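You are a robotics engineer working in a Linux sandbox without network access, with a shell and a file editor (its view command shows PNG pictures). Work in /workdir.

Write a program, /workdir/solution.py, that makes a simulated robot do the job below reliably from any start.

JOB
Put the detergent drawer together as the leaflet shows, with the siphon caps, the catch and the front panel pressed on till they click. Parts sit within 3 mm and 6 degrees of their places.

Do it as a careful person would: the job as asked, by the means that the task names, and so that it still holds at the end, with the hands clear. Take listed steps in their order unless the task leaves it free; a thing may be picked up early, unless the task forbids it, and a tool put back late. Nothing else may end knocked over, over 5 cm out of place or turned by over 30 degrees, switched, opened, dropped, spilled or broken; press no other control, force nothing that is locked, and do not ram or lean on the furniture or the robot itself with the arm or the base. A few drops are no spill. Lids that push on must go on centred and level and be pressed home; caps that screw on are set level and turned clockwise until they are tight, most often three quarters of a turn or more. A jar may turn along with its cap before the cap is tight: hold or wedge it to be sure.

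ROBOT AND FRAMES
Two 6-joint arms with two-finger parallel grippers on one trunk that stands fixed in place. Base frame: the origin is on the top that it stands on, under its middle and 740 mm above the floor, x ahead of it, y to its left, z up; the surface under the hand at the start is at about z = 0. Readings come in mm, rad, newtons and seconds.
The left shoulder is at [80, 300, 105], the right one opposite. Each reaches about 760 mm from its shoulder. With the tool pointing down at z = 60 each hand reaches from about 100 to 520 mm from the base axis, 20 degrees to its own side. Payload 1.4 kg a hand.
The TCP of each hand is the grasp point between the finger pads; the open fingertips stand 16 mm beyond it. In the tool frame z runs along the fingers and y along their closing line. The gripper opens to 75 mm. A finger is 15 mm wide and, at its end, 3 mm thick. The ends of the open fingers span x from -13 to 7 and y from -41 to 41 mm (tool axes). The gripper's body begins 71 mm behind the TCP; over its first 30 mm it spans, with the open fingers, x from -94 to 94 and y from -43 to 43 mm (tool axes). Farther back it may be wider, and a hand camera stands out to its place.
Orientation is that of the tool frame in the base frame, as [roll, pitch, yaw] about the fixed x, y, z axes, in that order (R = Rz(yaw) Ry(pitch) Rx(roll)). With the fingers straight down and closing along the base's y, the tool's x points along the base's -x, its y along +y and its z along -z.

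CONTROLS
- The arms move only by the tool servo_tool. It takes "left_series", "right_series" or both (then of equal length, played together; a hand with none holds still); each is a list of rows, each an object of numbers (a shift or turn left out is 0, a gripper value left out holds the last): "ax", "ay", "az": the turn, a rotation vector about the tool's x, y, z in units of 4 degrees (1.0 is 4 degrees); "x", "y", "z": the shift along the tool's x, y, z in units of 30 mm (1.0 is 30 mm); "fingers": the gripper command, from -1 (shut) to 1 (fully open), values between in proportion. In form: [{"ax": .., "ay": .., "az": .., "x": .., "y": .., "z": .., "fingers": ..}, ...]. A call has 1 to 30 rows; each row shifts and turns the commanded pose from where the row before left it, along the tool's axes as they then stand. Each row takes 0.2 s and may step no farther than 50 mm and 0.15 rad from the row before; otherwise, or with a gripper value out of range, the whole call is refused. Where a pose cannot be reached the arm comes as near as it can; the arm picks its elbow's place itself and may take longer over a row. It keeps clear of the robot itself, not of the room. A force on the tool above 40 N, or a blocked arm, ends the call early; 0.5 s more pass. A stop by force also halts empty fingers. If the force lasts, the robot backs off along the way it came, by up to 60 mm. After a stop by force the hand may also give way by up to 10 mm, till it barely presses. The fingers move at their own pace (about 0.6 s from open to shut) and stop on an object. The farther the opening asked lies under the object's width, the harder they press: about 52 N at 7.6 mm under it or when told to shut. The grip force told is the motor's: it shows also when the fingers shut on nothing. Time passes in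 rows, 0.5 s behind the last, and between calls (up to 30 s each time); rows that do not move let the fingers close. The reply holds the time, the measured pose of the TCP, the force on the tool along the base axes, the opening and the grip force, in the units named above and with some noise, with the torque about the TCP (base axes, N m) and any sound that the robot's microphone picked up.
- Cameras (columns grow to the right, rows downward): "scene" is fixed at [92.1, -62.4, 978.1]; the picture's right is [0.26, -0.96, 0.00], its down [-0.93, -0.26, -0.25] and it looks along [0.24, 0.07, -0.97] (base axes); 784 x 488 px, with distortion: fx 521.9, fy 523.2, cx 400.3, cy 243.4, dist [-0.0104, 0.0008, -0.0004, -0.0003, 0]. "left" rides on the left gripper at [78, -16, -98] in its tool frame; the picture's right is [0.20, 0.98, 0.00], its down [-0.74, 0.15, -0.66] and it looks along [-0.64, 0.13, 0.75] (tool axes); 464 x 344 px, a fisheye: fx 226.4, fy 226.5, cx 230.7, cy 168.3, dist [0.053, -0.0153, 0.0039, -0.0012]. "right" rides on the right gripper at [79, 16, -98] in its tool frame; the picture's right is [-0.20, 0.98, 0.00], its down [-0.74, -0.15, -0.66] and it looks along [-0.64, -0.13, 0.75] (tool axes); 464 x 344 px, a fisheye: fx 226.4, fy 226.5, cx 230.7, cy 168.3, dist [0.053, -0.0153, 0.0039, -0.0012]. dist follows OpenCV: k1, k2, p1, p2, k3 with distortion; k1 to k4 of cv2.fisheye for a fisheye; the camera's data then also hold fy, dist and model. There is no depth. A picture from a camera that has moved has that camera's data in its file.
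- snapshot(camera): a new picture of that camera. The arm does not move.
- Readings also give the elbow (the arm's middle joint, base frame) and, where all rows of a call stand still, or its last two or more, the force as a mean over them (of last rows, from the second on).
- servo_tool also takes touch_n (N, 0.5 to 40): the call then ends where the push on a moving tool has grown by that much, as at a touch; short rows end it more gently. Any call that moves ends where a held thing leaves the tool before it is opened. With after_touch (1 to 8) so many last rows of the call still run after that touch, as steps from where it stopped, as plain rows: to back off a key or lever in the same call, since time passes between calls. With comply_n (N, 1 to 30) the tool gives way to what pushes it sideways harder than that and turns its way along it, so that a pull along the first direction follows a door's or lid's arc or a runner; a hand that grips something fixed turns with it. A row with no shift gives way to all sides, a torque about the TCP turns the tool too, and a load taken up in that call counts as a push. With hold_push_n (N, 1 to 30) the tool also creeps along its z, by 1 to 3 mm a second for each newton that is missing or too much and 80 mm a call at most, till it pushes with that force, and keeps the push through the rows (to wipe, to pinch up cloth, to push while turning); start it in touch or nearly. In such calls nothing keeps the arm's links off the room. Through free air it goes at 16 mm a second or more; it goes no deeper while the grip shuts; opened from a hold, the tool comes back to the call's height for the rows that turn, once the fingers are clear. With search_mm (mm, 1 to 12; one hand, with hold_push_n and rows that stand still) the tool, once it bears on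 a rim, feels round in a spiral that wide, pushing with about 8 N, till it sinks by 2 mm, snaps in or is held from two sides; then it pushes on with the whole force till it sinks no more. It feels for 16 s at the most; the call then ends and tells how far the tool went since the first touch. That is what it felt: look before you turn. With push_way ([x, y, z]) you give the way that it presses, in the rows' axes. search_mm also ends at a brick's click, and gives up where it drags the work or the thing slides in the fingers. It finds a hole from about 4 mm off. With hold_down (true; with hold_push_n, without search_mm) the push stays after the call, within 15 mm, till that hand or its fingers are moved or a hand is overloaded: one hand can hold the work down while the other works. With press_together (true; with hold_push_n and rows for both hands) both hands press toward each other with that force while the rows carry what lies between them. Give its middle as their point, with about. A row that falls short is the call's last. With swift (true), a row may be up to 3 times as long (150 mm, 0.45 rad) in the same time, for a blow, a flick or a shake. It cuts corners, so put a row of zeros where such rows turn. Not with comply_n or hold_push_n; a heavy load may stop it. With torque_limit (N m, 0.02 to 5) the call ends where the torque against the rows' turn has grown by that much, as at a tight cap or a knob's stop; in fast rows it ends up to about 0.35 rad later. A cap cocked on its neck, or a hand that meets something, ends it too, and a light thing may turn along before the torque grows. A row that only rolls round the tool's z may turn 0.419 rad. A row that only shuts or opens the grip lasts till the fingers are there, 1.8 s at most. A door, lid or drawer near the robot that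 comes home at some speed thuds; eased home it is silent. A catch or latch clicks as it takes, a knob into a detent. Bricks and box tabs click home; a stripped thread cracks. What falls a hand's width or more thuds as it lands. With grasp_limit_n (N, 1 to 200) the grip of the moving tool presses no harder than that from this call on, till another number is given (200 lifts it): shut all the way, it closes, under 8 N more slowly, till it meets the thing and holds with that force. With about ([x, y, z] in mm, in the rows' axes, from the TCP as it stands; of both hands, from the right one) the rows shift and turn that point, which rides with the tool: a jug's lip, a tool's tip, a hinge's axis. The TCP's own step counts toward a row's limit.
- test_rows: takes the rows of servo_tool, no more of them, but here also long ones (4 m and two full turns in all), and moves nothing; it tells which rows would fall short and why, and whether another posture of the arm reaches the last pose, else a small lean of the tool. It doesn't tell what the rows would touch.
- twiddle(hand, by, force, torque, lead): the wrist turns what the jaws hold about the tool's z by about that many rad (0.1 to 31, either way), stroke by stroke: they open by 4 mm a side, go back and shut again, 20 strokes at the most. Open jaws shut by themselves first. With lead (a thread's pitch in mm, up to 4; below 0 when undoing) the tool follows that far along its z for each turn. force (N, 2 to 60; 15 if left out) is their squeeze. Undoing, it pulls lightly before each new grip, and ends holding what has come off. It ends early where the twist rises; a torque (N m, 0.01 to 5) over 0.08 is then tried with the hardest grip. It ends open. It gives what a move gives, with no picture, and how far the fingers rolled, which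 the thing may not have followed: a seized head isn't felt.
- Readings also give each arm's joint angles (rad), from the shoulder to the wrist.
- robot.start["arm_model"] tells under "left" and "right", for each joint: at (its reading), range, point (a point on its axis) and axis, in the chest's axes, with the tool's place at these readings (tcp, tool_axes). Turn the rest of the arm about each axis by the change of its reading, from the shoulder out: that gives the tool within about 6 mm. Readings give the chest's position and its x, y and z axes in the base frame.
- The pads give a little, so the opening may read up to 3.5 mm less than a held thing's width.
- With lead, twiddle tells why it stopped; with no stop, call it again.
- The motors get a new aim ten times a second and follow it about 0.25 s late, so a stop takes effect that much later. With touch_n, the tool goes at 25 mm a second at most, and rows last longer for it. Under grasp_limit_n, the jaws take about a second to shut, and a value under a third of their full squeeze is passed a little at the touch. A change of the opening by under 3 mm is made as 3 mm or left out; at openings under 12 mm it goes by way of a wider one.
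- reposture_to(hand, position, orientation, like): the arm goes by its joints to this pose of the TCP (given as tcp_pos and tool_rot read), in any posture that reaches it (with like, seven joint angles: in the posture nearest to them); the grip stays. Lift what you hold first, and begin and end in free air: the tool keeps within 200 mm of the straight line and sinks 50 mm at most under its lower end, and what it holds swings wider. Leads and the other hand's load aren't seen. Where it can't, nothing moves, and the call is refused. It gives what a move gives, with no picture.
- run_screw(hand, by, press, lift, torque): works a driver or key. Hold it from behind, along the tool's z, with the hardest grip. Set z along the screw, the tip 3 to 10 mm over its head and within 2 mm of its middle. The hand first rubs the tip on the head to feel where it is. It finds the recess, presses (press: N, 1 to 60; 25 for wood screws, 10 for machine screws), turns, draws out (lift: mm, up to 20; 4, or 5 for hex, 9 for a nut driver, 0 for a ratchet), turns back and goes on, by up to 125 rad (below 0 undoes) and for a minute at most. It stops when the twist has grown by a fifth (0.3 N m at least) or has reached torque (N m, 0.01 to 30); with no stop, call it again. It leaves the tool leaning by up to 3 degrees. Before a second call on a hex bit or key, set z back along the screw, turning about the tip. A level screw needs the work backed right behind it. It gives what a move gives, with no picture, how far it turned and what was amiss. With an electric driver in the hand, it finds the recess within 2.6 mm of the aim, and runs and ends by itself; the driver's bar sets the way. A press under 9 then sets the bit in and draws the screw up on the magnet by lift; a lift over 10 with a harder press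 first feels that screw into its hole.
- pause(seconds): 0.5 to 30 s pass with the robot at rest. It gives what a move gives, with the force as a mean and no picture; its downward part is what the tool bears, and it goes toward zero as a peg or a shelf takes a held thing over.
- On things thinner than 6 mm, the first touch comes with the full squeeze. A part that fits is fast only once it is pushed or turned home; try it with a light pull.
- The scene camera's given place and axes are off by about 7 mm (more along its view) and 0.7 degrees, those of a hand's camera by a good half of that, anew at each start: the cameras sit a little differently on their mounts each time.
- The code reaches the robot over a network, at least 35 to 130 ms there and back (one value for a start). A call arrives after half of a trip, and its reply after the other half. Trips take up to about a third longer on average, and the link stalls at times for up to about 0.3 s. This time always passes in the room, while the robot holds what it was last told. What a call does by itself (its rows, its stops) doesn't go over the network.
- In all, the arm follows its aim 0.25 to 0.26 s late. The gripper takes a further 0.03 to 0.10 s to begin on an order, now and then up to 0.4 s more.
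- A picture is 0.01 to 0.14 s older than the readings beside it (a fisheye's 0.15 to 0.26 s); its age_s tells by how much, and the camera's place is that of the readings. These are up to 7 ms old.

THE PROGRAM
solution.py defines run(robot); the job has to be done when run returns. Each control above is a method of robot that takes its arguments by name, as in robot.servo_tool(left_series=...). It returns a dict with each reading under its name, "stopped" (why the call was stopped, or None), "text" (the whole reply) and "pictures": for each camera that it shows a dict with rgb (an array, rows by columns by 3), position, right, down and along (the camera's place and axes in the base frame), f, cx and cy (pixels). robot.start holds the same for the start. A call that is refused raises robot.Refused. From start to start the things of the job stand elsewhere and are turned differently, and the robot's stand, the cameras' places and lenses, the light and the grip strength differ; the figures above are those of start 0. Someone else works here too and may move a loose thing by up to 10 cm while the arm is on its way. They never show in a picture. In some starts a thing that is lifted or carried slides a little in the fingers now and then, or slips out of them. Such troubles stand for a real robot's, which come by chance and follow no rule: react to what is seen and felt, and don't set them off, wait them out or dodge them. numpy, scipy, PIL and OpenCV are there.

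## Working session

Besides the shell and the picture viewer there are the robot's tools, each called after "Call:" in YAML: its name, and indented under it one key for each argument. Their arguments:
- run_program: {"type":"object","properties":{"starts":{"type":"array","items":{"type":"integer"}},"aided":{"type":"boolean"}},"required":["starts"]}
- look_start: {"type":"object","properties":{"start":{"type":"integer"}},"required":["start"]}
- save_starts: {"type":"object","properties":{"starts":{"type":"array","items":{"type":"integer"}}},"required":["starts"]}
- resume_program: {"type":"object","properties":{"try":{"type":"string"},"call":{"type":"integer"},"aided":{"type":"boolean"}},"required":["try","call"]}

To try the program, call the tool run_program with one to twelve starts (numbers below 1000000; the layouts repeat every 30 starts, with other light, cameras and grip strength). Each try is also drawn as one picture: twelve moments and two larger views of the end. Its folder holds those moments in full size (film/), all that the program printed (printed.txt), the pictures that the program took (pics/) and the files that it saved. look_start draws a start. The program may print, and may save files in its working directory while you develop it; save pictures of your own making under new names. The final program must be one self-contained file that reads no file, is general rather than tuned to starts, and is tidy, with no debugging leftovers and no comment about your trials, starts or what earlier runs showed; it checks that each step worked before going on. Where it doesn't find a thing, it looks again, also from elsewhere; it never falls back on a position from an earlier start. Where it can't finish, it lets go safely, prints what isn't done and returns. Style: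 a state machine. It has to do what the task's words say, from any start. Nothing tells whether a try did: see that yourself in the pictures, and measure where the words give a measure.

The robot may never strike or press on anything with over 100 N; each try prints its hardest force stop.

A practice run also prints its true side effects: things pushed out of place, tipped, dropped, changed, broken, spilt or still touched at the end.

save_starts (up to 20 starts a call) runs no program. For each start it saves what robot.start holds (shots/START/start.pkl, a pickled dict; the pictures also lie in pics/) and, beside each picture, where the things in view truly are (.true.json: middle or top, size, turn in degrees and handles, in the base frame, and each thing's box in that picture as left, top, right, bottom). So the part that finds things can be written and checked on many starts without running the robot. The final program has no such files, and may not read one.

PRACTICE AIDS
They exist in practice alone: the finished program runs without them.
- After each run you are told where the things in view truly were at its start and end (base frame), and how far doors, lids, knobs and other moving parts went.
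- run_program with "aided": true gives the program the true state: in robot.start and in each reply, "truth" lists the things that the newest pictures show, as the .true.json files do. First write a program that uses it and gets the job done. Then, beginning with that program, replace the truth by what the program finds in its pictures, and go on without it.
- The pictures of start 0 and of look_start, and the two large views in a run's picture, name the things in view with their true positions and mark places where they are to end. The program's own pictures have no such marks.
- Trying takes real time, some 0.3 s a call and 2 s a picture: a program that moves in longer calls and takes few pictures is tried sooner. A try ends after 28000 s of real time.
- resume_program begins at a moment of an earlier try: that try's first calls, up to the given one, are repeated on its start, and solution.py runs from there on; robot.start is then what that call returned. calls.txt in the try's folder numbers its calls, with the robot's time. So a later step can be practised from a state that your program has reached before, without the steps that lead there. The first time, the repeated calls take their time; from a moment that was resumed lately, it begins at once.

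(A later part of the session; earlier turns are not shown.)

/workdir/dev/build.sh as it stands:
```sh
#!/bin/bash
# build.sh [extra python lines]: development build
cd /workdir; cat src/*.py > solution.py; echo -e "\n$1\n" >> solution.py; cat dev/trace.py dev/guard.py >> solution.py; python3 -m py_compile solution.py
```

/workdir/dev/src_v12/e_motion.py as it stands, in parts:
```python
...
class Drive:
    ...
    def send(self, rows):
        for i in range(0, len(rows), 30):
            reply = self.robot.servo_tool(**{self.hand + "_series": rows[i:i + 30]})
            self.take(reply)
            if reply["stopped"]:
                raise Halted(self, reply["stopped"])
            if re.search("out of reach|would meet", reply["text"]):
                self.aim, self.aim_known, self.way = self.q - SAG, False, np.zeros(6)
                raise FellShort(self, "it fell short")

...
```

```bash
cd /workdir; cat dev/trace.py dev/guard.py; cat src/e_motion.py | head -5; wc -l src/*.py
```

```text
# ---- development only: tracing
import pickle as _pk, time as _tm, os as _os
_os.makedirs('ov', exist_ok=True)
_LOG = open('log.pkl', 'wb'); _FULL = open('trace.txt', 'w'); _N = [0, 0.0, _tm.process_time()]
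np.set_printoptions(linewidth=200, suppress=True, precision=2)
def say(*a, loud=False):
    line = '[%d %.0fs] ' % (_N[0], _N[1]) + ' '.join(str(x) for x in a); _FULL.write(line + '\n'); _FULL.flush()
    if loud: print(line)
def six(v): return np.r_[v[:3], v[3:] / DEG].round(2)
class _Logged:
    def __init__(s, robot): s._r = robot; s.start, s.Refused = robot.start, robot.Refused; _pk.dump(('start', {}, robot.start), _LOG)
    def __getattr__(s, name):
        def call(**k):
            r = getattr(s._r, name)(**k); _N[0] += 1; _N[1] = r.get('time_s', _N[1]); _pk.dump((name, k, r), _LOG); _LOG.flush()
            if name == 'snapshot': _truth[:] = r.get('truth', [])
            else:
                extra = [l for l in r['text'].splitlines() if not l.startswith(('time_s', 'left', 'right', 'chest')) or 'out of reach' in l]
                h = k.get('hand') or ('left' if 'left_series' in k else 'right')
                say('   ', name[:5], h[0], len(k.get(h + '_series', [])), 'rows', r[h + '_tcp_pos'], 'F', r[h + '_contact_force'], 'w', r[h + '_gripper_width'], r[h + '_finger_force'], r['stopped'] or '', *extra)
            return r
        return call
def _overlay(W, z=2):
    v = W.view; im = cv2.resize(v.rgb[:, :, ::-1], None, fx=z, fy=z, interpolation=cv2.INTER_CUBIC); back = inv(W.camera.world())
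    for t in W.known():
        if W.seen(t) or t in _tried:
            try: o = Outline(v, t.kind.shape, t.kind.colour, back @ t.world(), t.world()[2, :3], [(a, back @ b, c) for a, b, c in W.screens(t, t.world())])
            except Exception: continue
            for u in o.uv: cv2.circle(im, tuple(int(a) for a in ((u + .5) * z - .5) * 16), 10, (0, 255, 0) if W.seen(t) else (0, 0, 255), -1, cv2.LINE_AA, 4)
    im = im[::-1, ::-1].copy() if v.fisheye else im
    cv2.putText(im, '%d' % _N[0], (5, 25), 0, 0.9, (0, 255, 255), 2); return im
_tried, _notes, _truth, _DONE = [], [], [], []
def _wrap(cls, name, after):
    inner = getattr(cls, name)
    def outer(self, *a, **k):
        r = inner(self, *a, **k); after(self, r, *a, **k); return r
    outer.__name__ = name; setattr(cls, name, outer)
_NAMES = {'drawer':'detergent drawer','leaflet':'detergent drawer leaflet','panel':'drawer front panel','basket':'tablet basket','catch':'release catch','gate':'liquid gate','first cap':'siphon cap','second cap':'siphon cap'}
def _versus(t):
    c = [x for x in _truth if x['name'] == _NAMES.get(t.name, t.name)]
    if not c or t.kind is LEAFLET: return ''
    m = t.middle(); x = min(c, key=lambda x: np.linalg.norm(m - x['centre'])); T = t.world()
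    return '%s(%.0f %.0f %.0f t%.0f/%.0f y%.0f/%.0f)' % (t.name.split()[0], *(m - x['centre']), np.arccos(np.clip(T[2, 2], -1, 1)) / DEG, x['tilt'], np.arctan2(T[1, 0], T[0, 0]) / DEG, x['yaw'])
def _dump(W):
    names = {id(t): n for n, t in W.things.items()}; names.update({id(a.tool): a.hand for a in W.arms})
    return dict(guise=(W.guise.pose, names.get(id(W.guise.parent))), cov=W.belief.cov.copy(), overhead=W.overhead.pose, arms=[(a.q, a.errors.copy(), a.width, a.tool.pose, a.camera.pose) for a in W.arms],
                things={n: ({k: v for k, v in vars(t).items() if k not in ('belief', 'parent', 'kind')}, names.get(id(t.parent))) for n, t in W.things.items()}, looks=W.looks)
_look0 = World.look
def _look1(W, arm=None, only=None):
    _pk.dump(('belief', dict(arm=arm and arm.hand, only=only and [t.name for t in only], n=_N[0] + 1), _dump(W)), _LOG); return _look0(W, arm, only)
World.look = _look1
def _looked(W, r, arm=None, only=None):
    say('  look', arm.hand if arm else 'scene', ' '.join(_notes), ' '.join('%s:MISS(%.2f)' % (t.name, t.score) for t in set(_tried) if not W.seen(t)), '| unknown:', *[t.name for t in W.things.values() if not t.known])
    if _truth: say('    vs truth', *[_versus(t) for t in W.things.values() if W.seen(t) or t in _tried])
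    if OVERLAYS and hasattr(W, "view") and W.looks: cv2.imwrite('ov/%04d.jpg' % _N[0], _overlay(W))
    del _tried[:], _notes[:]
OVERLAYS = globals().get('OVERLAYS', False)
_wrap(World, 'look', _looked)
_wrap(World, 'follow', lambda W, r, t: r or _tried.append(t))
_wrap(World, 'fuse', lambda W, r, s, f, c, sh, su: _notes.append('%s:%.2f/%.0f%%%s' % (getattr(f.parent if f is W.guise else f, 'name', 'fingers').split()[0], s.score, 100 * s.seen, '' if r else '!REJ')))
def _off(J, r, goal):
    T = J.arm.tool.world(); pt = apply(J.part.pose, [0, 0, 0]) if J.part.held() else PAD
    sl = J.part.within(J.host)[1] if J.part.held() else J.arm.tool.within(J.part)[1]
    say('  off %.2f' % r, (apply(T, pt) - apply(goal, pt)).round(2), (turn_of(T[:3, :3] @ goal[:3, :3].T) / DEG).round(2), 'sd', six(np.sqrt(np.diag(sl @ J.world.belief.cov @ sl.T))), 'lead', (J.arm.lead * 1000).round(), 'inhand', six(offset(J.part.pose @ J.grasp)) if J.part.held() else '')
_wrap(Job, 'beside', _off)
def _seat(J): return ('vs seat', six(offset(inv(J.place()) @ J.part.world()))) if J.part.held() else ()
_wrap(Job, 'sink', lambda J, r, g, h, p: say('  sink to %.1f got %.1f' % (h, r)))
_wrap(Job, 'glide', lambda J, r, a, b, p: say('  glide short by', (apply(b, PAD) - apply(J.arm.tool.world(), PAD)).round(1), *_seat(J)))
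_wrap(World, 'face', lambda W, r, t: say('  face', r, _versus(t)))
_rib0 = ribbing
def ribbing(view, T):
    r = _rib0(view, T); say('  ribbing %.2f' % r); return r
_wrap(Job, 'travel', lambda J, r, arm, *a: r or say('  NO ROUTE', arm.hand, loud=True))
_KINDS = {n: v for n, v in list(globals().items()) if isinstance(v, Kind)}
class _Saver(_pk.Pickler):
    def persistent_id(s, o):
        if isinstance(o, _Logged): return 'robot'
        if isinstance(o, View) or getattr(o, '__name__', '') == '<lambda>': return 'none'
        if isinstance(o, Kind): return next(n for n, v in _KINDS.items() if v is o)
        if isinstance(o, Step): return 'step:' + o.part
        if isinstance(o, type) and globals().get(o.__name__) is o: return o.__name__
class _Loader(_pk.Unpickler):
    def persistent_load(s, n): return s.robot if n == 'robot' else None if n == 'none' else next(x for x in _ALL if x.part == n[5:]) if n.startswith('step:') else globals()[n]
def load_job(path, robot):
    l = _Loader(open(path, 'rb')); l.robot = robot; return l.load()
_ALL = globals().get('_ALL', STEPS)
_os.makedirs('jobs', exist_ok=True)
def _state(name):
    inner = getattr(Job, name)
    def outer(J):
        _Saver(open('jobs/%d_%s.pkl' % (_N[0], name), 'wb')).dump(J)
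        say(name, J.part.name if J.part else '', 'cpu %.0f' % (_tm.process_time() - _N[2]), loud=name in ('recover', 'inspect', 'give_up', 'finish', 'lose', 'put_away', 'lower_here', 'push', 'abandon', 'sweep') or name == 'search' and J.part)
        try: r = inner(J)
        except Exception as e:
            if not isinstance(e, Halted): import traceback; say('BUG', traceback.format_exc(), loud=True)
            raise
        if name == 'plan' and r.__name__ == 'reach':
            tl = lambda st: '%+d' % round(np.degrees(np.arccos(-(st.place @ st.grasp)[2, 2])) * np.sign((st.place @ st.grasp)[2, 0] + 1e-9))
            say('plan', J.part.name, J.arm.hand, 'w', J.take.width, 'pad', apply(J.take.grasp, PAD).round(), tl(J.take), tl(J.leave), J.part.middle().round(), 'final' if J.final else J.leave.place[:3, 3].round())
        if name == 'watch' and not J.helper: say('  nohelper')
        if name == 'accept': _DONE.append('%s:%d/%d' % (J.part.name.split()[0], J.plans, J.taps))
        if name == 'check': say('checked', J.part.name, 'taps', J.taps, six(offset(inv(J.seat) @ J.part.pose)), 'sd', six(np.sqrt(np.diag(J.world.belief.cov)[J.part.rows])), 'click' * J.arm.clicked, r.__name__, loud=r.__name__ in ('plan', 'lose'))
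        return r
    outer.__name__ = name; setattr(Job, name, outer)
for _n, _f in list(vars(Job).items()):
    if callable(_f) and _f.__code__.co_argcount == 1 and _n not in ('run', 'holds', 'place', 'tool_at_place', 'tool_at_part', 'can_leave', 'in_seat', 'misfit', 'drop_into_seat') and _f.__name__ == _n and _f.__code__.co_name != 'outer' and _f.__code__.co_firstlineno >= Job.survey.__code__.co_firstlineno * (Job.survey.__code__.co_name != 'outer'): _state(_n)
_plain_run = run
_JOB = []
_wrap(Job, '__init__', lambda J, r, robot: _JOB.append(J))
def run(robot):
    try: _run(robot)
    finally: say('plans/taps', *_DONE, loud=True)
    _JOB[0].world.look()
def _run(robot):
    if 'RESUME' not in globals(): return _plain_run(_Logged(robot))
    folder, n, state = RESUME; _N[0] = n
    J = load_job('/workdir/runs/%s/jobs/%d_%s.pkl' % (folder, n, state), _Logged(robot))
    _JOB.append(J); J.survey = globals().get('resumed', lambda J: lambda: getattr(J, state))(J); J.run()
_wrap(Job, 'retreat', lambda J, r, arm: say('  RETREAT', arm.hand, r, loud='COUNT' not in globals()))


# ---- development only: watchdog
import faulthandler as _fh, time as _time, sys as _sys
_inner_run = run
class _Guarded:
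    def __init__(s, robot, limit):
        s._r, s._end = robot, _time.time() + limit
        s.start, s.Refused = robot.start, robot.Refused
    def __getattr__(s, name):
        def call(**k):
            if _time.time() > s._end: raise SystemExit('watchdog: whole run too long')
            _fh.dump_traceback_later(400, exit=True, file=_sys.__stderr__)
            r = getattr(s._r, name)(**k)
            _fh.dump_traceback_later(150, exit=True, file=_sys.__stderr__)
            return r
        return call
def run(robot):
    _fh.dump_traceback_later(150, exit=True, file=_sys.__stderr__)
    try: _inner_run(_Guarded(robot, globals().get('LIMIT', 600)))
    finally: _fh.cancel_dump_traceback_later()
# ---------------------------------------------------------------- moving an arm

SAG = np.array([-1.5, -2.5, 10, -2.5, -1.5, -1.5]) / 1000  # rad by which the joints rest off their aim
PLAY = np.array([7.5, 25.5, 19.5, 12.5, 12.5, 12.5]) / 1000  # rad that friction keeps them short of it
RUN_UP = np.array([14, 16, 16, 14, 10, 12]) / 1000  # rad that take up the gears' slack
   161 src/a_geom.py
   170 src/b_arm.py
    89 src/c_parts.py
   311 src/d_vision.py
   139 src/e_motion.py
   557 src/f_belief.py
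   347 src/g_plan.py
   675 src/h_job.py
  2449 total
```

```bash
cd /workdir; sed -n 1,420p src/h_job.py
```

```text
# ---------------------------------------------------------------- the job

class Step:
    """A part, what it goes into, its place there, how high above that it first may bump, and over what way it may."""

    def __init__(self, part, host, home, entry, clicks=False, throat=0):
        self.part, self.host, self.home, self.clicks = part, host, pose(None, home), clicks
        self.entry, self.inside = entry, entry - throat


STEPS = [Step("panel", "drawer", (0, -120.8, 0), RIM, True),
         Step("catch", "drawer", (36.45, 92.2, 34), RIM - 34, True),
         Step("gate", "drawer", (-29.5, 65.3, FLOOR), RIM - FLOOR),
         Step("basket", "drawer", (-29.5, -76.5, FLOOR), RIM - FLOOR),
         Step("bleach cup", "drawer", (36.5, 26.7, FLOOR), RIM - FLOOR),
         Step("softener cup", "drawer", (36.5, -61.5, FLOOR), RIM - FLOOR),
         Step("first cap", "bleach cup", (0, 0, 4.5), 41.5, True, 13.5),
         Step("second cap", "softener cup", (0, 0, 4.5), 41.5, True, 13.5)]

OVER_OWN_SIDE = np.array([-0.70, -0.25, 1.95, 1.2, 0.7, 1.8])
OVER_MIDDLE = np.array([0.63, 0, 1.4, 1.3, 1.32, 1.45])
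ASIDE = PARKED - 0.6 * np.eye(6)[0]
HOVER = 4.0
SPARE = 14.0  # mm that a loose part may slide down its seat alone where the hand can't go all the way
PRESS_IN_GRIP, PRESS_LIGHTLY = 26, 12  # N
PRESS_WITH_TIPS = (35, 40, 45)  # N, for one push after the other
MOST_PLANS, MOST_TAPS, MOST_PUSHES, MOST_HALTS = 20, 12, len(PRESS_WITH_TIPS), 30

# The way of the panel's lower hook: outward, backward and upward from its place, the panel's tilt and its swing. It comes
# down beside the drawer's plate, nudges that from the front, slips in behind it, and takes the drawer along till both fit.
HOOKING = [(12, -4, RIM + HOVER, 8, 0), (12, -4, 33, 8, 0), (12, 2, 33, 8, 0), (1.5, 5, 33, 8, 0), (-7, 9, 33, 8, 2),
           (-9.5, 11, 35, 0, 2.8), (-9.5, 11, 22, 0, 2.8)]


class Job:
    """The state machine: each state is a method that returns the next one."""

    def __init__(self, robot):
        self.world, self.rng = World(robot), np.random.default_rng(0)
        self.steps, self.undone = list(STEPS), []
        self.step = self.part = self.host = self.arm = self.helper = self.halted = self.interrupted = self.berth = None
        self.plans = self.taps = self.pushes = self.halts = 0

    def run(self):
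        state = self.survey
        while state and self.halts < MOST_HALTS + 10:
            try:
                state = state()
            except Exception as trouble:
                print("halted:", trouble)
                self.halted = trouble.arm if isinstance(trouble, Halted) else self.arm or self.world.arms[0]
                self.interrupted, self.halts = state, self.halts + 1
                state = self.recover if self.halts < MOST_HALTS else self.abandon
        for name in self.undone + [step.part for step in self.steps]:
            print("not done:", name)

    # -- moves that the states share

    def travel(self, arm, goal, width=None):
        """Takes an arm to a posture, over all that is in the way; false if there is no way."""
        if not arm.aim_known:
            arm.reset_aim()
        crowded = crowding(arm.hand, arm.q) > 0
        path = route(Room(self.world), arm, goal, OPEN if self.world.load(arm) is None else round(arm.width), self.rng)
        if path is None:
            return crowded and self.retreat(arm) and self.travel(arm, goal, width)
        arm.trail = (arm.trail if crowded else []) + [arm.q] + path
        try:
            arm.follow(path, width, 6)
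        except FellShort:
            self.retreat(arm)
            return False
        return True

    def retreat(self, arm):
        """Takes an arm back by the way it came, toward where it last was well clear of the robot; false if it can't."""
        room = Room(self.world, FIXTURES)
        for _ in range(20 if arm.trail else 0):
            way = way_back(room, arm, self.rng)
            if len(way) > 3:
                with contextlib.suppress(FellShort):
                    arm.follow(way)
                    arm.trail = []
                    return True
        return False

    def park(self, arm):
        """Takes an arm out of the way; true if it has moved."""
        return np.abs(arm.q - ASIDE).max() > 0.1 and self.travel(arm, ASIDE, 0)

    def go_over(self, tool, width):
        """Takes the working hand high above a tool pose; false if there is no way."""
        arm, held = self.arm, self.part.held()
        self.park(arm.other)
        return self.travel(arm, ladder(Room(self.world), arm, tool, width)[-1], None if held else width)

    def descend(self, tool, width):
        """Comes down briskly from high above a tool pose."""
        above = ladder(Room(self.world), self.arm, tool, width)
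        self.arm.follow(above[::-2] + above[:1], None if self.part.held() else width, 1)

    def rise(self, arm):
        """Draws a hand up. If the other arm is in the way, that makes room; if the robot's body is, the arm backs out."""
        try:
            arm.follow(ladder(Room(self.world), arm, arm.tool.world(), round(arm.width))[1:])
        except FellShort:
            if arm is self.arm and self.park(arm.other):
                self.rise(arm)
            elif not self.retreat(arm):
                raise

    def shun(self, tool, weight=3):
        """Makes later plans keep away from the posture for a tool pose."""
        self.arm.shunned.append((self.arm.joints_for(tool), weight))

    def view(self, arms, points, distances=(200, 300), judge=lambda rays: rays[:, 2]):
        """Brings the camera of one of these arms to see the points; returns that arm, or None."""
        room = Room(self.world)
        views = [(cost, q, arm) for arm in arms for cost, q in viewpoints(room, arm, points, distances, self.rng, judge)]
        viewer = next((arm for _, q, arm in sorted(views, key=lambda view: view[0]) if self.travel(arm, q, 0)), None)
        if viewer is None and len(arms) > 1 and any([self.park(arm) for arm in arms]):
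            return self.view(arms, points, distances, judge)
        return viewer

    def look_closely(self, thing):
        self.world.look(self.view(self.world.arms, apply(thing.world(), thing.kind.surface)))

    def around(self, point):
        return [t for t in self.world.things.values() if t is self.part or np.linalg.norm((t.middle() - point)[:2]) < 150 + t.kind.shape.radius]

    def come_down(self, goal, height, watched, tolerance, helper=None):
        """Brings the tool to this height over its goal, looking and correcting; false if the goal moves or is missed."""
        arm, first = self.arm, goal()
        run_up = arm.run_up(shifted(first, height * EZ))
        for extra in (2.5 * (arm.gain > 0.7), 0, 0, 0):
            arm.approach(arm.joints_for(shifted(goal(), (height + extra) * EZ)), run_up)
            for camera in (arm, helper) if helper else (arm,):
                self.world.look(camera, watched)
            if not self.part.known or np.linalg.norm(goal()[:3, 3] - first[:3, 3]) > 12 or self.part.held() and not self.holds():
                return False
            if self.beside(goal()) < tolerance:
                return True
        return self.beside(goal()) < 3

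    def beside(self, goal):
        """How far the fingertips, or the foot of what they hold, are from being straight over their goal."""
        corners = self.part.kind.shape.hull.corners
        points = apply(self.part.pose, corners[corners[:, 2] < 1]) if self.part.held() else tip_points(20)[::8]
        return np.linalg.norm((apply(self.arm.tool.world(), points) - apply(goal, points))[:, :2], axis=1).max()

    def glide(self, start, end, pace):
        """Moves the tool along the line between two poses, by so many mm a row."""
        move = offset(inv(start) @ end)
        shares = np.linspace(0, 1, int(np.linalg.norm(move * [1, 1, 1, 120, 120, 120]) / pace) + 2)[1:]
        self.arm.glide(self.arm.joints_for(np.array([start @ nudge(move * share) for share in shares])))

    def sink(self, goal, height, pace):
        """Lowers the tool to this height over its goal; returns the height that it gets to."""
        self.glide(shifted(goal, self.height_over(goal) * EZ), shifted(goal, height * EZ), pace)
        return self.height_over(goal)

    def height_over(self, goal):
        return apply(self.arm.tool.world(), PAD)[2] - apply(goal, PAD)[2]

    def bear_down(self, point, most):
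        """Pushes straight down with this point of the tool, harder and harder up to so many newtons, until it clicks."""
        arm = self.arm
        rest, tool = arm.aim, arm.tool.world()
        per_newton = arm.bending(point, -tool[2, :3]) + 0.1 * (arm.joints_for(shifted(tool, -EZ)) - arm.q)
        force = 0
        while force < most and not arm.clicked:
            force, before = min(max(force + 4.5, 8), most), force
            arm.play([rest + f * per_newton for f in ((before + force) / 2, force)])
        arm.play([rest + f * per_newton for f in np.linspace(force, 0, 4)[1:]])

    def opening(self, tool):
        """The widest useful opening that fits at a tool pose, or None."""
        room, q, place = Room(self.world, self.part), self.arm.joints_for(tool), self.part.world()
        gaps = {width: room.near_gap(self.arm, q, width) for width in np.minimum(self.width + np.array([20, 14, 10, 7]), OPEN)
                if width < self.width + 8 or not catches(self.part.kind, inv(place) @ tool, width, place[2, :3], 1.5)}
        return next((width for width, gap in gaps.items() if gap > min(max(gaps.values()) - 0.1, 0) and gap > -2), None)

    def holds(self):
        return self.arm.width > max(self.width - 5.5, 0.8)

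    def place(self):
        """Where the part is to be left."""
        return self.host.world() @ self.seat if self.final else self.leave.place

    def tool_at_part(self):
        return self.part.world() @ self.grasp

    def tool_at_place(self):
        return self.place() @ inv(self.part.pose)

    def tool_hooking(self, outward, backward, upward, tilt, swing):
        """The tool's pose for a point on the way of the panel's lower hook."""
        hook = pose(None, (72 * self.side, 0, 0))
        moved = pose(about(EZ, -swing * self.side) @ about(EY, tilt * self.side), (outward * self.side, backward, upward))
        return self.place() @ hook @ moved @ inv(hook) @ inv(self.part.pose)

    def room_at(self, tool):
        """Above zero if the arm can have this tool pose with what it holds."""
        arm, q = self.arm, self.arm.joints_for(tool)
        return min(100 * leeway(q), Room(self.world).near_gap(arm, q, round(arm.width)) + 3, own_gap(arm.hand, q) + 3)

    def can_leave(self):
        """Whether the arm can leave the part at its place. On the table, the planned tool pose serves if need be."""
        if not self.final and self.room_at(self.tool_at_place()) <= 0:
            place = self.leave.place @ self.leave.grasp @ self.part.pose
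            self.leave.place = shifted(place, max(-apply(place, self.part.kind.surface)[:, 2].min(), 0) * EZ)
            self.leave.grasp = inv(self.part.pose)
        return self.room_at(shifted(self.tool_at_place(), self.spare * self.final * EZ)) > 0

    def misfit(self):
        """How far the part is beside and above its seat, and by how many degrees it is turned."""
        error = offset(inv(self.host.world() @ self.seat) @ self.part.world())
        return np.linalg.norm(error[:2]), error[2], np.linalg.norm(error[3:5] if self.part.kind is CAP else error[3:]) / DEG

    def in_seat(self):
        """Whether the part in the hand has entered its seat."""
        return self.part.held() and self.final and self.misfit()[0] < 5 and self.misfit()[1] < self.step.entry

    def drop_into_seat(self):
        """Takes the part to be in its seat, anywhere between its last height and the bottom."""
        half = max(self.misfit()[1], 0) / 2 * (not self.arm.clicked)
        self.part.put(self.host, shifted(self.seat, half * EZ), spread([1.5, 1.5, 1.5 + half], 2))
        self.part.look = 0

    # -- the states

    def survey(self):
        """Looks over the table from both hands and from above."""
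        world = self.world
        for arm in world.arms:
            world.see_fingers(arm)
        for arm in world.arms:
            arm.follow([raised(arm.q, arm.q[1] + 0.25), OVER_OWN_SIDE], 0)
        for camera in (None, *world.arms):
            world.look(camera)
        for arm in world.arms:
            arm.follow([OVER_MIDDLE])
            world.look(arm)
            arm.follow([ASIDE])
        world.look()
        return self.search

    def search(self):
        """Looks from elsewhere for what is missing, and from close by at what has been seen only once."""
        world = self.world
        wanted = [self.part] if self.part else list(world.things.values())
        spots = np.array(grid((420, 160), (-150, 150, -450, 450), [20])) + self.rng.normal(size=(8, 3)) * [30, 30, 0]
        if self.part:
            spots = np.vstack([self.part.middle() * [1, 1, 0] + 20 * EZ] * 2 + [spots])
            spots = spots[np.argsort(np.linalg.norm(spots - spots[0], axis=1))]
            for arm in world.arms:
                self.park(arm)
            world.look()
        for spot in spots:
            for thing in wanted:
                if thing.known and not thing.confirmed:
                    self.look_closely(thing)
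                    thing.known = world.seen(thing)
            if all(thing.known and thing.confirmed for thing in wanted):
                break
            world.look(self.view(world.arms, spot[None], (280, 380)))
        return self.plan if self.part else self.next_step

    def next_step(self):
        if not self.steps:
            return self.finish
        self.step, self.plans = self.steps[0], 0
        self.part, self.host = self.world.things[self.step.part], self.world.things[self.step.host]
        for arm in self.world.arms:
            arm.shunned = []
        return self.plan if self.host.known and (self.host.fitted or self.host is self.world.drawer) else self.give_up

    def give_up(self):
        self.undone.append(self.steps.pop(0).part)
        return self.next_step

    def plan(self):
        """Chooses the arm and the grip, and whether the part has to be set down for a new grip."""
        part = self.part
        if part.known and not part.oriented:
            return self.find_ribs if part.kind is CATCH else self.find_front
        self.plans += 1 if part.known else 3
        if self.plans > MOST_PLANS:
            return self.give_up
        if not part.known:
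            return self.search
        for self.spare in (0,) if self.step.clicks else (0, SPARE):
            home = shifted(self.step.home, self.spare * EZ)
            plan = plan_move(self.world, part, self.host.world() @ home, self.host.kind.shape.high[2] - home[2, 3] + 12, self.rng)
            if plan:
                break
        else:
            return self.inspect if part.parent or self.plans % 2 else self.sweep
        self.take, self.leave, self.final = plan
        self.arm, self.grasp, self.width = self.take.arm, self.take.grasp, self.take.width
        self.seat, self.helper = shifted(inv(self.host.world()) @ self.leave.place, -self.spare * EZ), None
        self.taps = self.pushes = 0
        part.turn_over(inv(part.world()) @ self.take.place)
        return self.reach

    def inspect(self):
        """Has a closer look at the part and at what stands round it."""
        self.look_closely(self.part)
        return self.plan

    def sweep(self):
        """Rakes a part that is too hemmed in for a grip out into the open."""
        world, part = self.world, self.part
        plan = plan_sweep(world, part, self.rng)
        if plan is None:
            return self.inspect
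        self.arm, self.grasp, way = plan
        goal = self.tool_at_part
        if self.go_over(goal(), 0):
            self.descend(shifted(goal(), (SWEEP_STROKE + 6) * EZ), 0)
            if self.come_down(goal, SWEEP_STROKE, [part], 2) and self.sink(goal(), 0, 5) < 5:
                self.glide(goal(), shifted(goal(), way - 2 * EZ), 4)
                part.lay(shifted(part.world(), SWEEP * unit(way)), 8, 15, part.perched())
                part.handled = True
            self.rise(self.arm)
        return self.inspect

    def find_ribs(self):
        """Finds out which end of the catch has the ribs."""
        world, part = self.world, self.part
        middle = pose(None, part.kind.shape.middle)
        ways = [middle @ pose(about(EX, angle)) @ inv(middle) for angle in (0, 90, 180, 270)]
        scores, rays_used = np.zeros(4), np.zeros((1, 3))
        for _ in range(4):
            T = part.world()
            lying, along = abs(T[2, 0]) > 0.9, T[:3, 1] if abs(T[2, 1]) < 0.7 else T[:3, 2]
            arm = self.view(world.arms, apply(T, part.kind.surface), (150, 240), lambda rays: (rays @ rays_used.T > 0.985).sum(1)
                            + (5 * rays[:, 2] if lying else 4 * np.abs(rays[:, 2] + 0.65) - 2 * np.abs(rays @ along)))
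            world.look(arm, [part])
            if not part.known:
                return self.plan
            if apart(part.kind, T, part.world()) > 12:
                scores[:] = 0
            if arm and world.seen(part):
                rays_used = np.vstack([rays_used, unit(part.middle() - arm.camera.world()[:3, 3])])
                scores = np.maximum(scores, [ribbing(world.view, part.within(arm.camera)[0] @ way) for way in ways])
            if scores.max() > max(0.8, 2 * np.sort(scores)[-2]):
                break
        else:
            scores += [0.8 * ((part.world() @ way)[2, 2] < -0.9) for way in ways]
        if scores.argmax():
            part.lay(part.world() @ ways[scores.argmax()], 1.5, 2, part.perched())
        part.oriented = True
        return self.plan

    def find_front(self):
        """Finds out which side of the panel is its front."""
        world, part = self.world, self.part
        rays_used = np.zeros((1, 3))
        for _ in range(4):
            T = part.world()
            arm = self.view(world.arms, apply(T, part.kind.surface), (190, 280),
                            lambda rays: (rays @ rays_used.T > 0.9).sum(1) + 3 * np.abs(np.abs(rays @ T[:3, 1]) - 0.7) + np.abs(rays @ T[:3, 0]))
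            world.look(arm, [part])
            if not part.known or part.oriented:
                return self.plan
            rays_used = np.vstack([rays_used, unit(part.middle() - world.camera.world()[:3, 3])])
            if world.face(part):
                break
        part.oriented = True
        return self.plan

    def reach(self):
        """Goes over the part and makes sure that it is still there."""
        world, part = self.world, self.part
        before = part.world()
        if not self.go_over(before @ self.grasp, OPEN):
            self.shun(before @ self.grasp)
            return self.plan
        world.look(self.arm, self.around(part.middle()))
        if not world.seen(part):
            self.shun(before @ self.grasp, 0.7)
            return self.inspect
        return self.straddle if part.oriented and apart(part.kind, before, part.world()) < 12 else self.plan

    def straddle(self):
        """Comes down with a finger on either side of the part."""
        world, arm, part, goal = self.world, self.arm, self.part, self.tool_at_part
        width = self.opening(goal())
        if width is None:
            self.shun(goal())
            return self.plan
        self.descend(shifted(goal(), (self.take.stroke + 6) * EZ), width)
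        height = 0.3
        for tolerance in (2.5, 2.5, 4):
            if not (self.come_down(goal, self.take.stroke - 2, [part], 1.6) and part.oriented):
                return self.back_off
            self.sink(goal(), height, 5)
            world.look(arm, [part])
            if 1.2 < self.height_over(goal()) < 6:
                arm.creep(arm.joints_for(shifted(arm.tool.world(), -self.height_over(goal()) * EZ)))
            if abs(self.height_over(goal())) < tolerance and self.beside(goal()) < tolerance:
                return self.grip
            height += np.clip(-self.height_over(goal()), 0, 6)
            part.unsettle(1, 2)
            self.sink(goal(), self.take.stroke, 8)
        self.shun(goal())
        return self.back_off

    def grip(self):
        """Shuts the fingers on the part and lifts it."""
        arm, width = self.arm, self.arm.width
        arm.fingers(max(self.width - 8, 0))
        if self.holds() and -3.8 < arm.width - self.width < 2.2:
            self.world.pinch(self.part, arm, self.grasp)
            self.rise(arm)
            return self.carry
        arm.fingers(width)
        self.shun(self.tool_at_part())
        self.part.unsettle(3, 5)
```

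```bash
cd /workdir; sed -n 420,680p src/h_job.py
```

```text
        self.part.unsettle(3, 5)
        return self.back_off

    def back_off(self):
        """Draws the empty hand up and looks at the part anew; unless that fits well, without regard to where it was."""
        world, part = self.world, self.part
        self.rise(self.arm)
        world.look(self.arm, [part])
        if world.seen(part) and part.score < 0.85 and not part.parent:
            world.seek(part)
        return self.plan

    def carry(self):
        """Takes the part over its place, and sees whether it can still be left there."""
        world, arm, part = self.world, self.arm, self.part
        world.look(arm, [part])
        if self.holds() and self.can_leave() and self.go_over(self.tool_at_place(), round(arm.width)):
            before = self.tool_at_place()
            part.unsettle(0.5, 1)
            world.look(arm, self.around(self.place()[:3, 3]))
            if self.final and not world.seen(world.drawer) and not world.seen(self.host):
                world.look(None, [])
            free = self.final or Room(world).gap(apply(self.place(), part.kind.surface), 7) > -1
            if self.holds() and free and self.can_leave():
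                if np.linalg.norm(self.tool_at_place()[:3, 3] - before[:3, 3]) > 15:
                    return self.carry
                return self.watch if self.final else self.set_down
        return self.put_away if self.holds() else self.lose

    def put_away(self):
        """Gives up the place that was planned for the part in the hand, and finds it one on the table."""
        self.shun(self.tool_at_place())
        self.plans, self.final = self.plans + 1, False
        stations = (plan_set_down(self.world, self.arm, self.part, grasp, self.width, self.rng) for grasp in (inv(self.part.pose), self.grasp))
        station = next(filter(None, stations), None)
        if station is None or self.plans > 2 * MOST_PLANS:
            return self.lower_here
        self.leave = station
        return self.carry

    def lower_here(self):
        """Lowers the part onto whatever is below it."""
        arm = self.arm
        gap = Room(self.world).gap(apply(arm.tool.world(), np.vstack([self.world.load(arm), tip_points(OPEN)])), 2)
        self.sink(shifted(arm.tool.world(), -gap * EZ), 0, 5)
        return self.release

    def set_down(self):
        """Stands or lays the part on the table, unless it meets something on the way."""
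        self.descend(shifted(self.tool_at_place(), 20 * EZ), round(self.arm.width))
        self.come_down(self.tool_at_place, 9, [self.part], 3)
        if not self.holds():
            return self.lose
        if self.sink(self.tool_at_place(), -2, 2.5) > 6 and self.taps < MOST_TAPS:
            self.taps += 3
            return self.start_over
        return self.release

    def watch(self):
        """Comes down near the seat, and has the other hand's camera watch from the side."""
        world, arm, part = self.world, self.arm, self.part
        self.descend(shifted(self.tool_at_place(), (self.step.entry + 16) * EZ), round(arm.width))
        own = unit((part.middle() - arm.camera.world()[:3, 3]) * [1, 1, 0])
        points = apply(shifted(part.world(), -12 * EZ), part.kind.surface)
        self.helper = self.view([arm.other], points, (200, 330), lambda rays: 2 * (rays @ own) ** 2 + 2 * (rays[:, 2] + 0.6) ** 2)
        if self.helper:
            world.look(self.helper, [part, self.host])
        return self.hook if part.kind is PANEL else self.enter

    def enter(self):
        """Lines the part up and tries its seat lightly; each time a little farther off the aim."""
        aside = about(EZ, 137.5 * self.taps)[:, 0] * 0.55 * np.sqrt(max(self.taps - 1, 0))

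        def goal():
            return shifted(self.tool_at_place(), aside)

        if not self.come_down(goal, self.step.entry + HOVER, [self.part, self.host], 0.9, self.helper):
            return self.start_over
        if self.sink(goal(), self.step.inside - 8, 2.5) < self.step.inside - 2.2:
            return self.lower
        self.taps += 1
        self.world.drawer.unsettle(0.5, 0.3)
        self.part.unsettle(0.3, 0.7)
        return self.enter if self.taps % 4 and self.taps < MOST_TAPS else self.start_over

    def hook(self):
        """Hooks the panel over one end of the drawer's plate, levels it over the other end, and draws the drawer back."""
        world, arm, drawer, rooms = self.world, self.arm, self.world.drawer, {}
        self.taps += 3
        self.berth = drawer.world() if self.berth is None else self.berth
        for self.side in (1, -1):
            low = self.tool_hooking(*HOOKING[1])
            corner = apply(low @ self.part.pose, grid([85 * self.side], (-20, 10), [0]))
            rooms[self.side] = min(self.room_at(low), Room(world, drawer).gap(corner, 7), 10) + self.rng.random()
        self.side = max(rooms, key=rooms.get)
        self.glide(arm.tool.world(), shifted(self.tool_hooking(*HOOKING[0]), 10 * EZ), 8)
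        if not self.come_down(lambda: self.tool_hooking(*HOOKING[0]), 0, [self.part], 1.5, self.helper):
            return self.start_over
        way = [self.tool_hooking(*point) for point in HOOKING]
        for start, end in zip(way, way[1:]):
            self.glide(start, end, 2.5)
            if self.height_over(way[1]) > 9:
                return self.start_over
        hooked = self.height_over(way[-1]) < 6
        if hooked:
            if self.room_at(self.berth @ inv(drawer.pose) @ self.tool_at_place()) > 0:
                drawer.pose = self.berth
            self.glide(way[-1], self.tool_hooking(0, 0, 18, 0, 0), 3)
        else:
            drawer.pose = drawer.pose @ nudge([-7 * self.side, 9, 0, 0, 0, 0])
        drawer.unsettle(4, 2)
        world.look(arm, [self.part])
        return self.lower if hooked else self.start_over

    def start_over(self):
        """Lifts the part clear for another try at its seat, or at another place on the table."""
        if not self.holds():
            return self.lose
        self.taps += 1
        self.world.drawer.unsettle(2, 1)
        self.part.unsettle(1, 2)
        self.rise(self.arm)
        return self.carry if self.final and self.taps < MOST_TAPS else self.put_away

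    def lower(self):
        """Slides the part down its seat."""
        tool = self.arm.tool.world()
        height = self.sink(shifted(tool, -self.height_over(self.tool_at_place()) * EZ), self.spare or -3, 3)
        if not self.holds() or height > self.spare + min(12, self.step.entry / 3):
            self.taps += 2
            return self.start_over
        return self.press if self.step.clicks else self.release

    def press(self):
        """Presses the part home, no harder than the grip holds."""
        self.bear_down(PAD, PRESS_IN_GRIP)
        return self.release

    def release(self):
        """Lets go and draws the hand up."""
        world, arm, part = self.world, self.arm, self.part
        arm.relax()
        if self.final:
            world.drawer.unsettle(1.5, 0.7)
            world.look(arm, [part])
            self.drop_into_seat()
        else:
            part.lay(part.world(), 3, 4)
        tool, place = arm.tool.world(), part.world()
        arm.fingers(self.opening(tool) or self.width + 8)
        if not self.final and catches(part.kind, inv(place) @ tool, arm.width, place[2, :3], 2):
            self.glide(tool, tool @ pose(None, -12 * EZ), 4)
        self.rise(arm)
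        world.drawer.unsettle(0.5, 0.3)
        world.look(arm, [part])
        return self.check if self.final else self.plan

    def check(self):
        """Sees whether the part sits where it belongs; what has clicked does."""
        world, part, camera = self.world, self.part, self.helper
        if self.arm.clicked and self.step.clicks:
            return self.accept
        rays_used = np.zeros((1, 3))
        for _ in range(3):
            camera = camera or self.view(world.arms, apply(part.world(), part.kind.surface), (170, 280),
                                         lambda rays: (rays @ rays_used.T > 0.85).sum(1) + 3 * np.abs(rays[:, 2] + 0.6))
            world.look(camera, [part])
            rays_used, camera = np.vstack([rays_used, unit(part.middle() - world.camera.world()[:3, 3])]), None
            beside, above, turned = self.misfit()
            lined_up = part.look > 0 and beside < 3.5 and turned < 5.5
            if lined_up and abs(above) < 2.5 and world.belief.cov[part.rows, part.rows][2, 2] < 1.2:
                break
        if not part.look or beside > 8:
            return self.lose
        if lined_up and (2.5 < above < 14 or self.step.clicks and above < 14) and self.pushes < MOST_PUSHES:
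            return self.push
        if not lined_up or above > 2.5:
            return self.plan
        if self.step.clicks:
            print("no click was heard from the", part.name)
        return self.accept

    def push(self):
        """Pushes on the part's top with shut fingers."""
        world, part = self.world, self.part
        self.pushes += 1
        plan = plan_push(world, part)
        if plan is None:
            return self.check
        self.arm, self.grasp, tip = plan
        self.arm.clicked, self.helper, goal = False, None, self.tool_at_part
        if self.go_over(goal(), 0):
            self.descend(shifted(goal(), 16 * EZ), 0)
            if self.come_down(goal, 7, [part], 1.5):
                self.sink(goal(), -2, 2.5)
                self.bear_down(tip, PRESS_WITH_TIPS[self.pushes - 1] if self.step.clicks else PRESS_LIGHTLY)
                self.arm.relax()
                self.drop_into_seat()
            self.rise(self.arm)
            world.drawer.unsettle(0.5, 0.3)
        return self.check

    def accept(self):
        """The step is done."""
        self.part.put(self.host, self.seat, spread([0.7, 0.7, 0.3], [0.4, 0.4, 1]))
        self.part.fitted = True
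        self.steps.pop(0)
        return self.next_step

    def lose(self):
        """The part has left the fingers, or isn't where it was left."""
        part, seated = self.part, self.in_seat()
        if seated:
            self.drop_into_seat()
        else:
            part.move_to(None)
            part.known = False
        self.rise(self.arm)
        return self.check if seated else self.search

    def recover(self):
        """After a halt: gets clear, with the part unless it is in place, and avoids that posture from now on."""
        arm, part = self.halted, self.part
        arm.shunned.append((arm.q, 3))
        if part and part.parent is arm.tool:
            placing = self.interrupted in (self.lower, self.press, self.release, self.set_down, self.lower_here)
            if self.holds() and placing and (arm.clicked or self.height_over(self.tool_at_place()) < 6):
                return self.release
            if self.interrupted == self.start_over:
                self.final = self.in_seat()
                return self.release if self.final else self.lower_here
            self.taps += 2
            return self.start_over
        if arm.squeeze > 10 and arm.width > 1.5:
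            arm.fingers(arm.width + 8)
        self.rise(arm)
        if not part or not self.steps:
            return self.search if self.steps else self.finish
        if part.held():
            return self.start_over
        return self.check if part.parent is self.host and self.interrupted not in (self.reach, self.straddle, self.grip) else self.inspect

    def abandon(self):
        """After too many halts: leaves the remaining steps, and has the part in the hand put away."""
        self.undone += [step.part for step in self.steps[1:]]
        del self.steps[1:]
        self.plans, self.taps, self.pushes = max(self.plans, MOST_PLANS), MOST_TAPS, MOST_PUSHES
        return self.recover

    def finish(self):
        for arm in self.world.arms:
            self.park(arm)


def run(robot):
    Job(robot).run()
```

```bash
cd /workdir; cat dev/sheet.py | head -30; awk '{print}' runs/062_start391/calls.txt | sed -n 1,140p | paste -sd'|' | sed 's/servo_tool/sv/g; s/snapshot/sn/g; s/ s / /g' | cut -c1-2500; ls runs/062_start391/pics | head -5
```

```text
import pickle,sys,cv2,numpy as np
def pics(run):
    L=pickle.load(open(f'/workdir/runs/{run}/log.pkl','rb'))
    return [(r.get('tag'),list(r['pictures'].values())[0]) for r in L if r.get('pictures')]
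def sheet(ims,n,name='a'):
    while len(ims)%n: ims.append(ims[0]*0)
    cv2.imwrite(f'/workdir/view/{name}.png',np.vstack([np.hstack(ims[i:i+n]) for i in range(0,len(ims),n)]))
if __name__=='__main__':
    P=pics(sys.argv[1]); idx=eval(sys.argv[2]); n=int(sys.argv[3]); z=float(sys.argv[4]); box=eval(sys.argv[5]) if len(sys.argv)>5 else (0,0,464,344)
    ims=[]
    for i in idx:
        im=P[i][1]['rgb'][::-1,::-1,::-1][box[1]:box[3],box[0]:box[2]]
        im=cv2.resize(im,None,fx=z,fy=z,interpolation=cv2.INTER_CUBIC); cv2.putText(im,f'{i} {P[i][0]}',(5,15),0,0.5,(0,0,255),1); ims.append(im)
    sheet(ims,n); print([(i,p[0]) for i,p in enumerate(P)])
1 6.6 sv|2 12.8 sv|3 12.9 sn|4 22.5 sn|5 24.9 sn|6 31.2 sv|7 31.3 sn|8 35.3 sv|9 38.9 sv|10 39.0 sn|11 43.0 sv|12 43.1 sn|13 50.7 sv|14 50.8 sn|15 52.9 sv|16 55.1 sv|17 55.2 sn|18 57.5 sv|19 57.6 sn|20 59.3 sv|21 59.4 sn|22 60.7 sv|23 63.9 sv|24 64.0 sn|25 67.8 sv|26 67.9 sn|27 70.1 sv|28 72.5 sv|29 72.5 sn|30 74.6 sv|31 75.8 sv|32 77.1 sv|33 79.9 sv|34 80.0 sn|35 84.6 sv|36 84.7 sn|37 87.0 sv|38 89.2 sv|39 89.2 sn|40 91.4 sv|41 91.5 sn|42 92.8 sv|43 96.8 sv|44 96.9 sn|45 102.8 sv|46 102.9 sn|47 105.2 sv|48 107.4 sv|49 107.5 sn|50 109.4 sv|51 110.6 sv|52 111.8 sv|53 113.4 sv|54 116.1 sv|55 116.2 sn|56 120.9 sv|57 121.0 sn|58 127.0 sv|59 127.0 sn|60 128.8 sv|61 131.0 sv|62 131.1 sn|63 133.3 sv|64 133.4 sn|65 134.8 sv|66 138.0 sv|67 138.1 sn|68 143.6 sv|69 143.7 sn|70 145.6 sv|71 152.4 sv|72 153.7 sv|73 153.7 sn|74 155.6 sv|75 157.8 sv|76 157.9 sn|77 158.2 sn|78 164.8 sv|79 164.9 sn|80 165.2 sn|81 172.4 sv|82 174.1 sv|83 176.1 sv|84 178.1 sv|85 181.1 sv|86 183.3 sv|87 185.7 sv|88 185.8 sn|89 188.2 sv|90 189.6 sv|91 190.8 sv|92 190.9 sn|93 192.3 sv|94 194.6 sv|95 194.7 sn|96 201.9 sv|97 205.9 sv|98 205.9 sn|99 212.6 sv|100 217.1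 sv|101 217.2 sn|102 219.6 sv|103 221.8 sv|104 221.9 sn|105 224.3 sv|106 224.4 sn|107 226.3 sv|108 226.4 sn|109 228.3 sv|110 231.6 sv|111 231.7 sn|112 235.9 sv|113 236.0 sn|114 237.9 sv|115 244.1 sv|116 244.2 sn|117 246.6 sv|118 246.7 sn|119 246.9 sn|120 249.3 sv|121 249.4 sn|122 249.6 sn|123 251.6 sv|124 253.0 sv|125 254.2 sv|126 255.4 sv|127 256.6 sv|128 257.8 sv|129 259.0 sv|130 260.4 sv|131 261.6 sv|132 261.7 sn|133 263.1 sv|134 265.3 sv|135 265.4 sn|136 272.2 sv|137 276.9 sv|138 277.0 sn|139 278.6 sv|140 280.8 sv
000_left.json
000_left.png
000_right.json
000_right.png
000_scene.json
```

```bash
cd /workdir; dev/build.sh "LIMIT=3600\nOVERLAYS=True"; ls -la solution.py
```

```text
-rw-r--r-- 1 agent agent 134775 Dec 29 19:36 solution.py
```

Call:
run_program:
  starts: [391,394,372]
  aided: true

```text
start 391: the program ran to its end; ended at 772 s after 402 calls; force stops 0; side effects: none; picture: runs/063_start391/film.png
truly, at the start (base frame, mm): detergent drawer middle [372.0, 3.0, 23.0], turned -93.0 degrees; softener cup middle [132.0, -94.0, 28.0], turned 139.0 degrees; bleach cup middle [442.0, 161.0, 28.0], turned -57.0 degrees; tablet basket middle [549.0, 34.0, 28.0], turned 9.0 degrees; liquid gate middle [398.0, -310.0, 37.0], turned -90.0 degrees; siphon cap middle [333.0, -229.0, 14.0], turned 23.0 degrees; siphon cap middle [541.0, -116.0, 14.0], turned 125.0 degrees; release catch middle [335.0, -110.0, 14.0], turned -61.0 degrees; drawer front panel middle [304.0, 233.0, 15.0], turned 94.0 degrees; detergent drawer leaflet middle [708.0, 37.0, 133.0], turned -88.0 degrees
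truly, at the end (base frame, mm): detergent drawer middle [378.0, 2.0, 23.0], turned -92.0 degrees; softener cup middle [316.0, -32.0, 32.0], turned 88.0 degrees; bleach cup middle [404.0, -35.0, 32.0], turned -92.0 degrees; tablet basket middle [303.0, 35.0, 32.0], turned -92.0 degrees; liquid gate middle [444.0, 29.0, 35.0], turned 88.0 degrees; siphon cap middle [404.0, -35.0, 43.0], turned 73.0 degrees; siphon cap middle [316.0, -32.0, 43.0], turned 123.0 degrees; release catch middle [469.0, -38.0, 48.0], turned -91.0 degrees; drawer front panel middle [253.0, 7.0, 36.0], turned -92.0 degrees
[398 757s] finish second cap cpu 105
[401 772s] plans/taps panel:3/3 catch:1/0 gate:1/0 basket:1/0 bleach:1/0 softener:1/0 first:2/0 second:3/0

start 394: the program ran to its end; ended at 778 s after 422 calls; force stops 0; side effects: none; picture: runs/063_start394/film.png
truly, at the start (base frame, mm): detergent drawer middle [347.0, 60.0, 23.0], turned -98.0 degrees; softener cup middle [161.0, -123.0, 28.0], turned -139.0 degrees; bleach cup middle [464.0, 238.0, 28.0], turned -18.0 degrees; tablet basket middle [556.0, 384.0, 28.0], turned -63.0 degrees; liquid gate middle [398.0, -210.0, 37.0], turned -90.0 degrees; siphon cap middle [323.0, -177.0, 14.0], turned -158.0 degrees; siphon cap middle [463.0, -141.0, 34.0], turned -79.0 degrees; release catch middle [510.0, -20.0, 10.0], turned -162.0 degrees; drawer front panel middle [266.0, 211.0, 15.0], turned 6.0 degrees; detergent drawer leaflet middle [670.0, 53.0, 133.0], turned -83.0 degrees
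truly, at the end (base frame, mm): detergent drawer middle [349.0, 61.0, 23.0], turned -98.0 degrees; softener cup middle [283.0, 34.0, 32.0], turned -98.0 degrees; bleach cup middle [370.0, 22.0, 32.0], turned -98.0 degrees; tablet basket middle [278.0, 100.0, 32.0], turned -98.0 degrees; liquid gate middle [418.0, 81.0, 35.0], turned -98.0 degrees; siphon cap middle [283.0, 34.0, 43.0], turned 1.0 degrees; siphon cap middle [370.0, 22.0, 43.0], turned -53.0 degrees; release catch middle [435.0, 12.0, 48.0], turned 82.0 degrees; drawer front panel middle [225.0, 78.0, 36.0], turned -98.0 degrees
[381 698s] inspect second cap cpu 71
[418 762s] finish second cap cpu 79
[421 778s] plans/taps panel:3/3 catch:3/0 gate:1/0 basket:1/0 bleach:1/1 softener:1/0 first:1/0 second:3/0

start 372: the program ran to its end; ended at 908 s after 495 calls; force stops 0; side effects: none; picture: runs/063_start372/film.png
truly, at the start (base frame, mm): detergent drawer middle [316.0, 167.0, 23.0], turned -88.0 degrees; softener cup middle [228.0, -3.0, 28.0], turned -44.0 degrees; bleach cup middle [503.0, 45.0, 28.0], turned 7.0 degrees; tablet basket middle [452.0, 392.0, 28.0], turned -100.0 degrees; liquid gate middle [398.0, -110.0, 37.0], turned -90.0 degrees; siphon cap middle [350.0, -18.0, 34.0], turned -122.0 degrees; siphon cap middle [422.0, -15.0, 14.0], turned -80.0 degrees; release catch middle [320.0, 51.0, 10.0], turned 165.0 degrees; drawer front panel middle [207.0, 377.0, 15.0], turned -42.0 degrees; detergent drawer leaflet middle [689.0, 178.0, 133.0], turned -86.0 degrees
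truly, at the end (base frame, mm): detergent drawer middle [322.0, 169.0, 23.0], turned -88.0 degrees; softener cup middle [262.0, 130.0, 32.0], turned 92.0 degrees; bleach cup middle [350.0, 134.0, 32.0], turned -88.0 degrees; tablet basket middle [244.0, 195.0, 32.0], turned 92.0 degrees; liquid gate middle [385.0, 200.0, 35.0], turned -88.0 degrees; siphon cap middle [350.0, 134.0, 43.0], turned 32.0 degrees; siphon cap middle [262.0, 130.0, 43.0], turned -39.0 degrees; release catch middle [415.0, 136.0, 48.0], turned -89.0 degrees; drawer front panel middle [197.0, 164.0, 36.0], turned -88.0 degrees
halted: left arm: stopped in row 9 (left hand): the held thing left the tool; the commanded pose is now the measured one
[21 56s] recover panel cpu 15
[21 56s] lose panel cpu 15
[22 58s] search panel cpu 15
[492 897s] finish second cap cpu 123
[494 908s] plans/taps panel:4/3 catch:3/0 gate:1/0 basket:1/0 bleach:1/0 softener:1/0 first:1/0 second:3/0
```

```bash
cd /workdir; cp dev/final_060.py solution.py; ls -d runs/063*
```

```text
runs/063_start372
runs/063_start391
runs/063_start394
```

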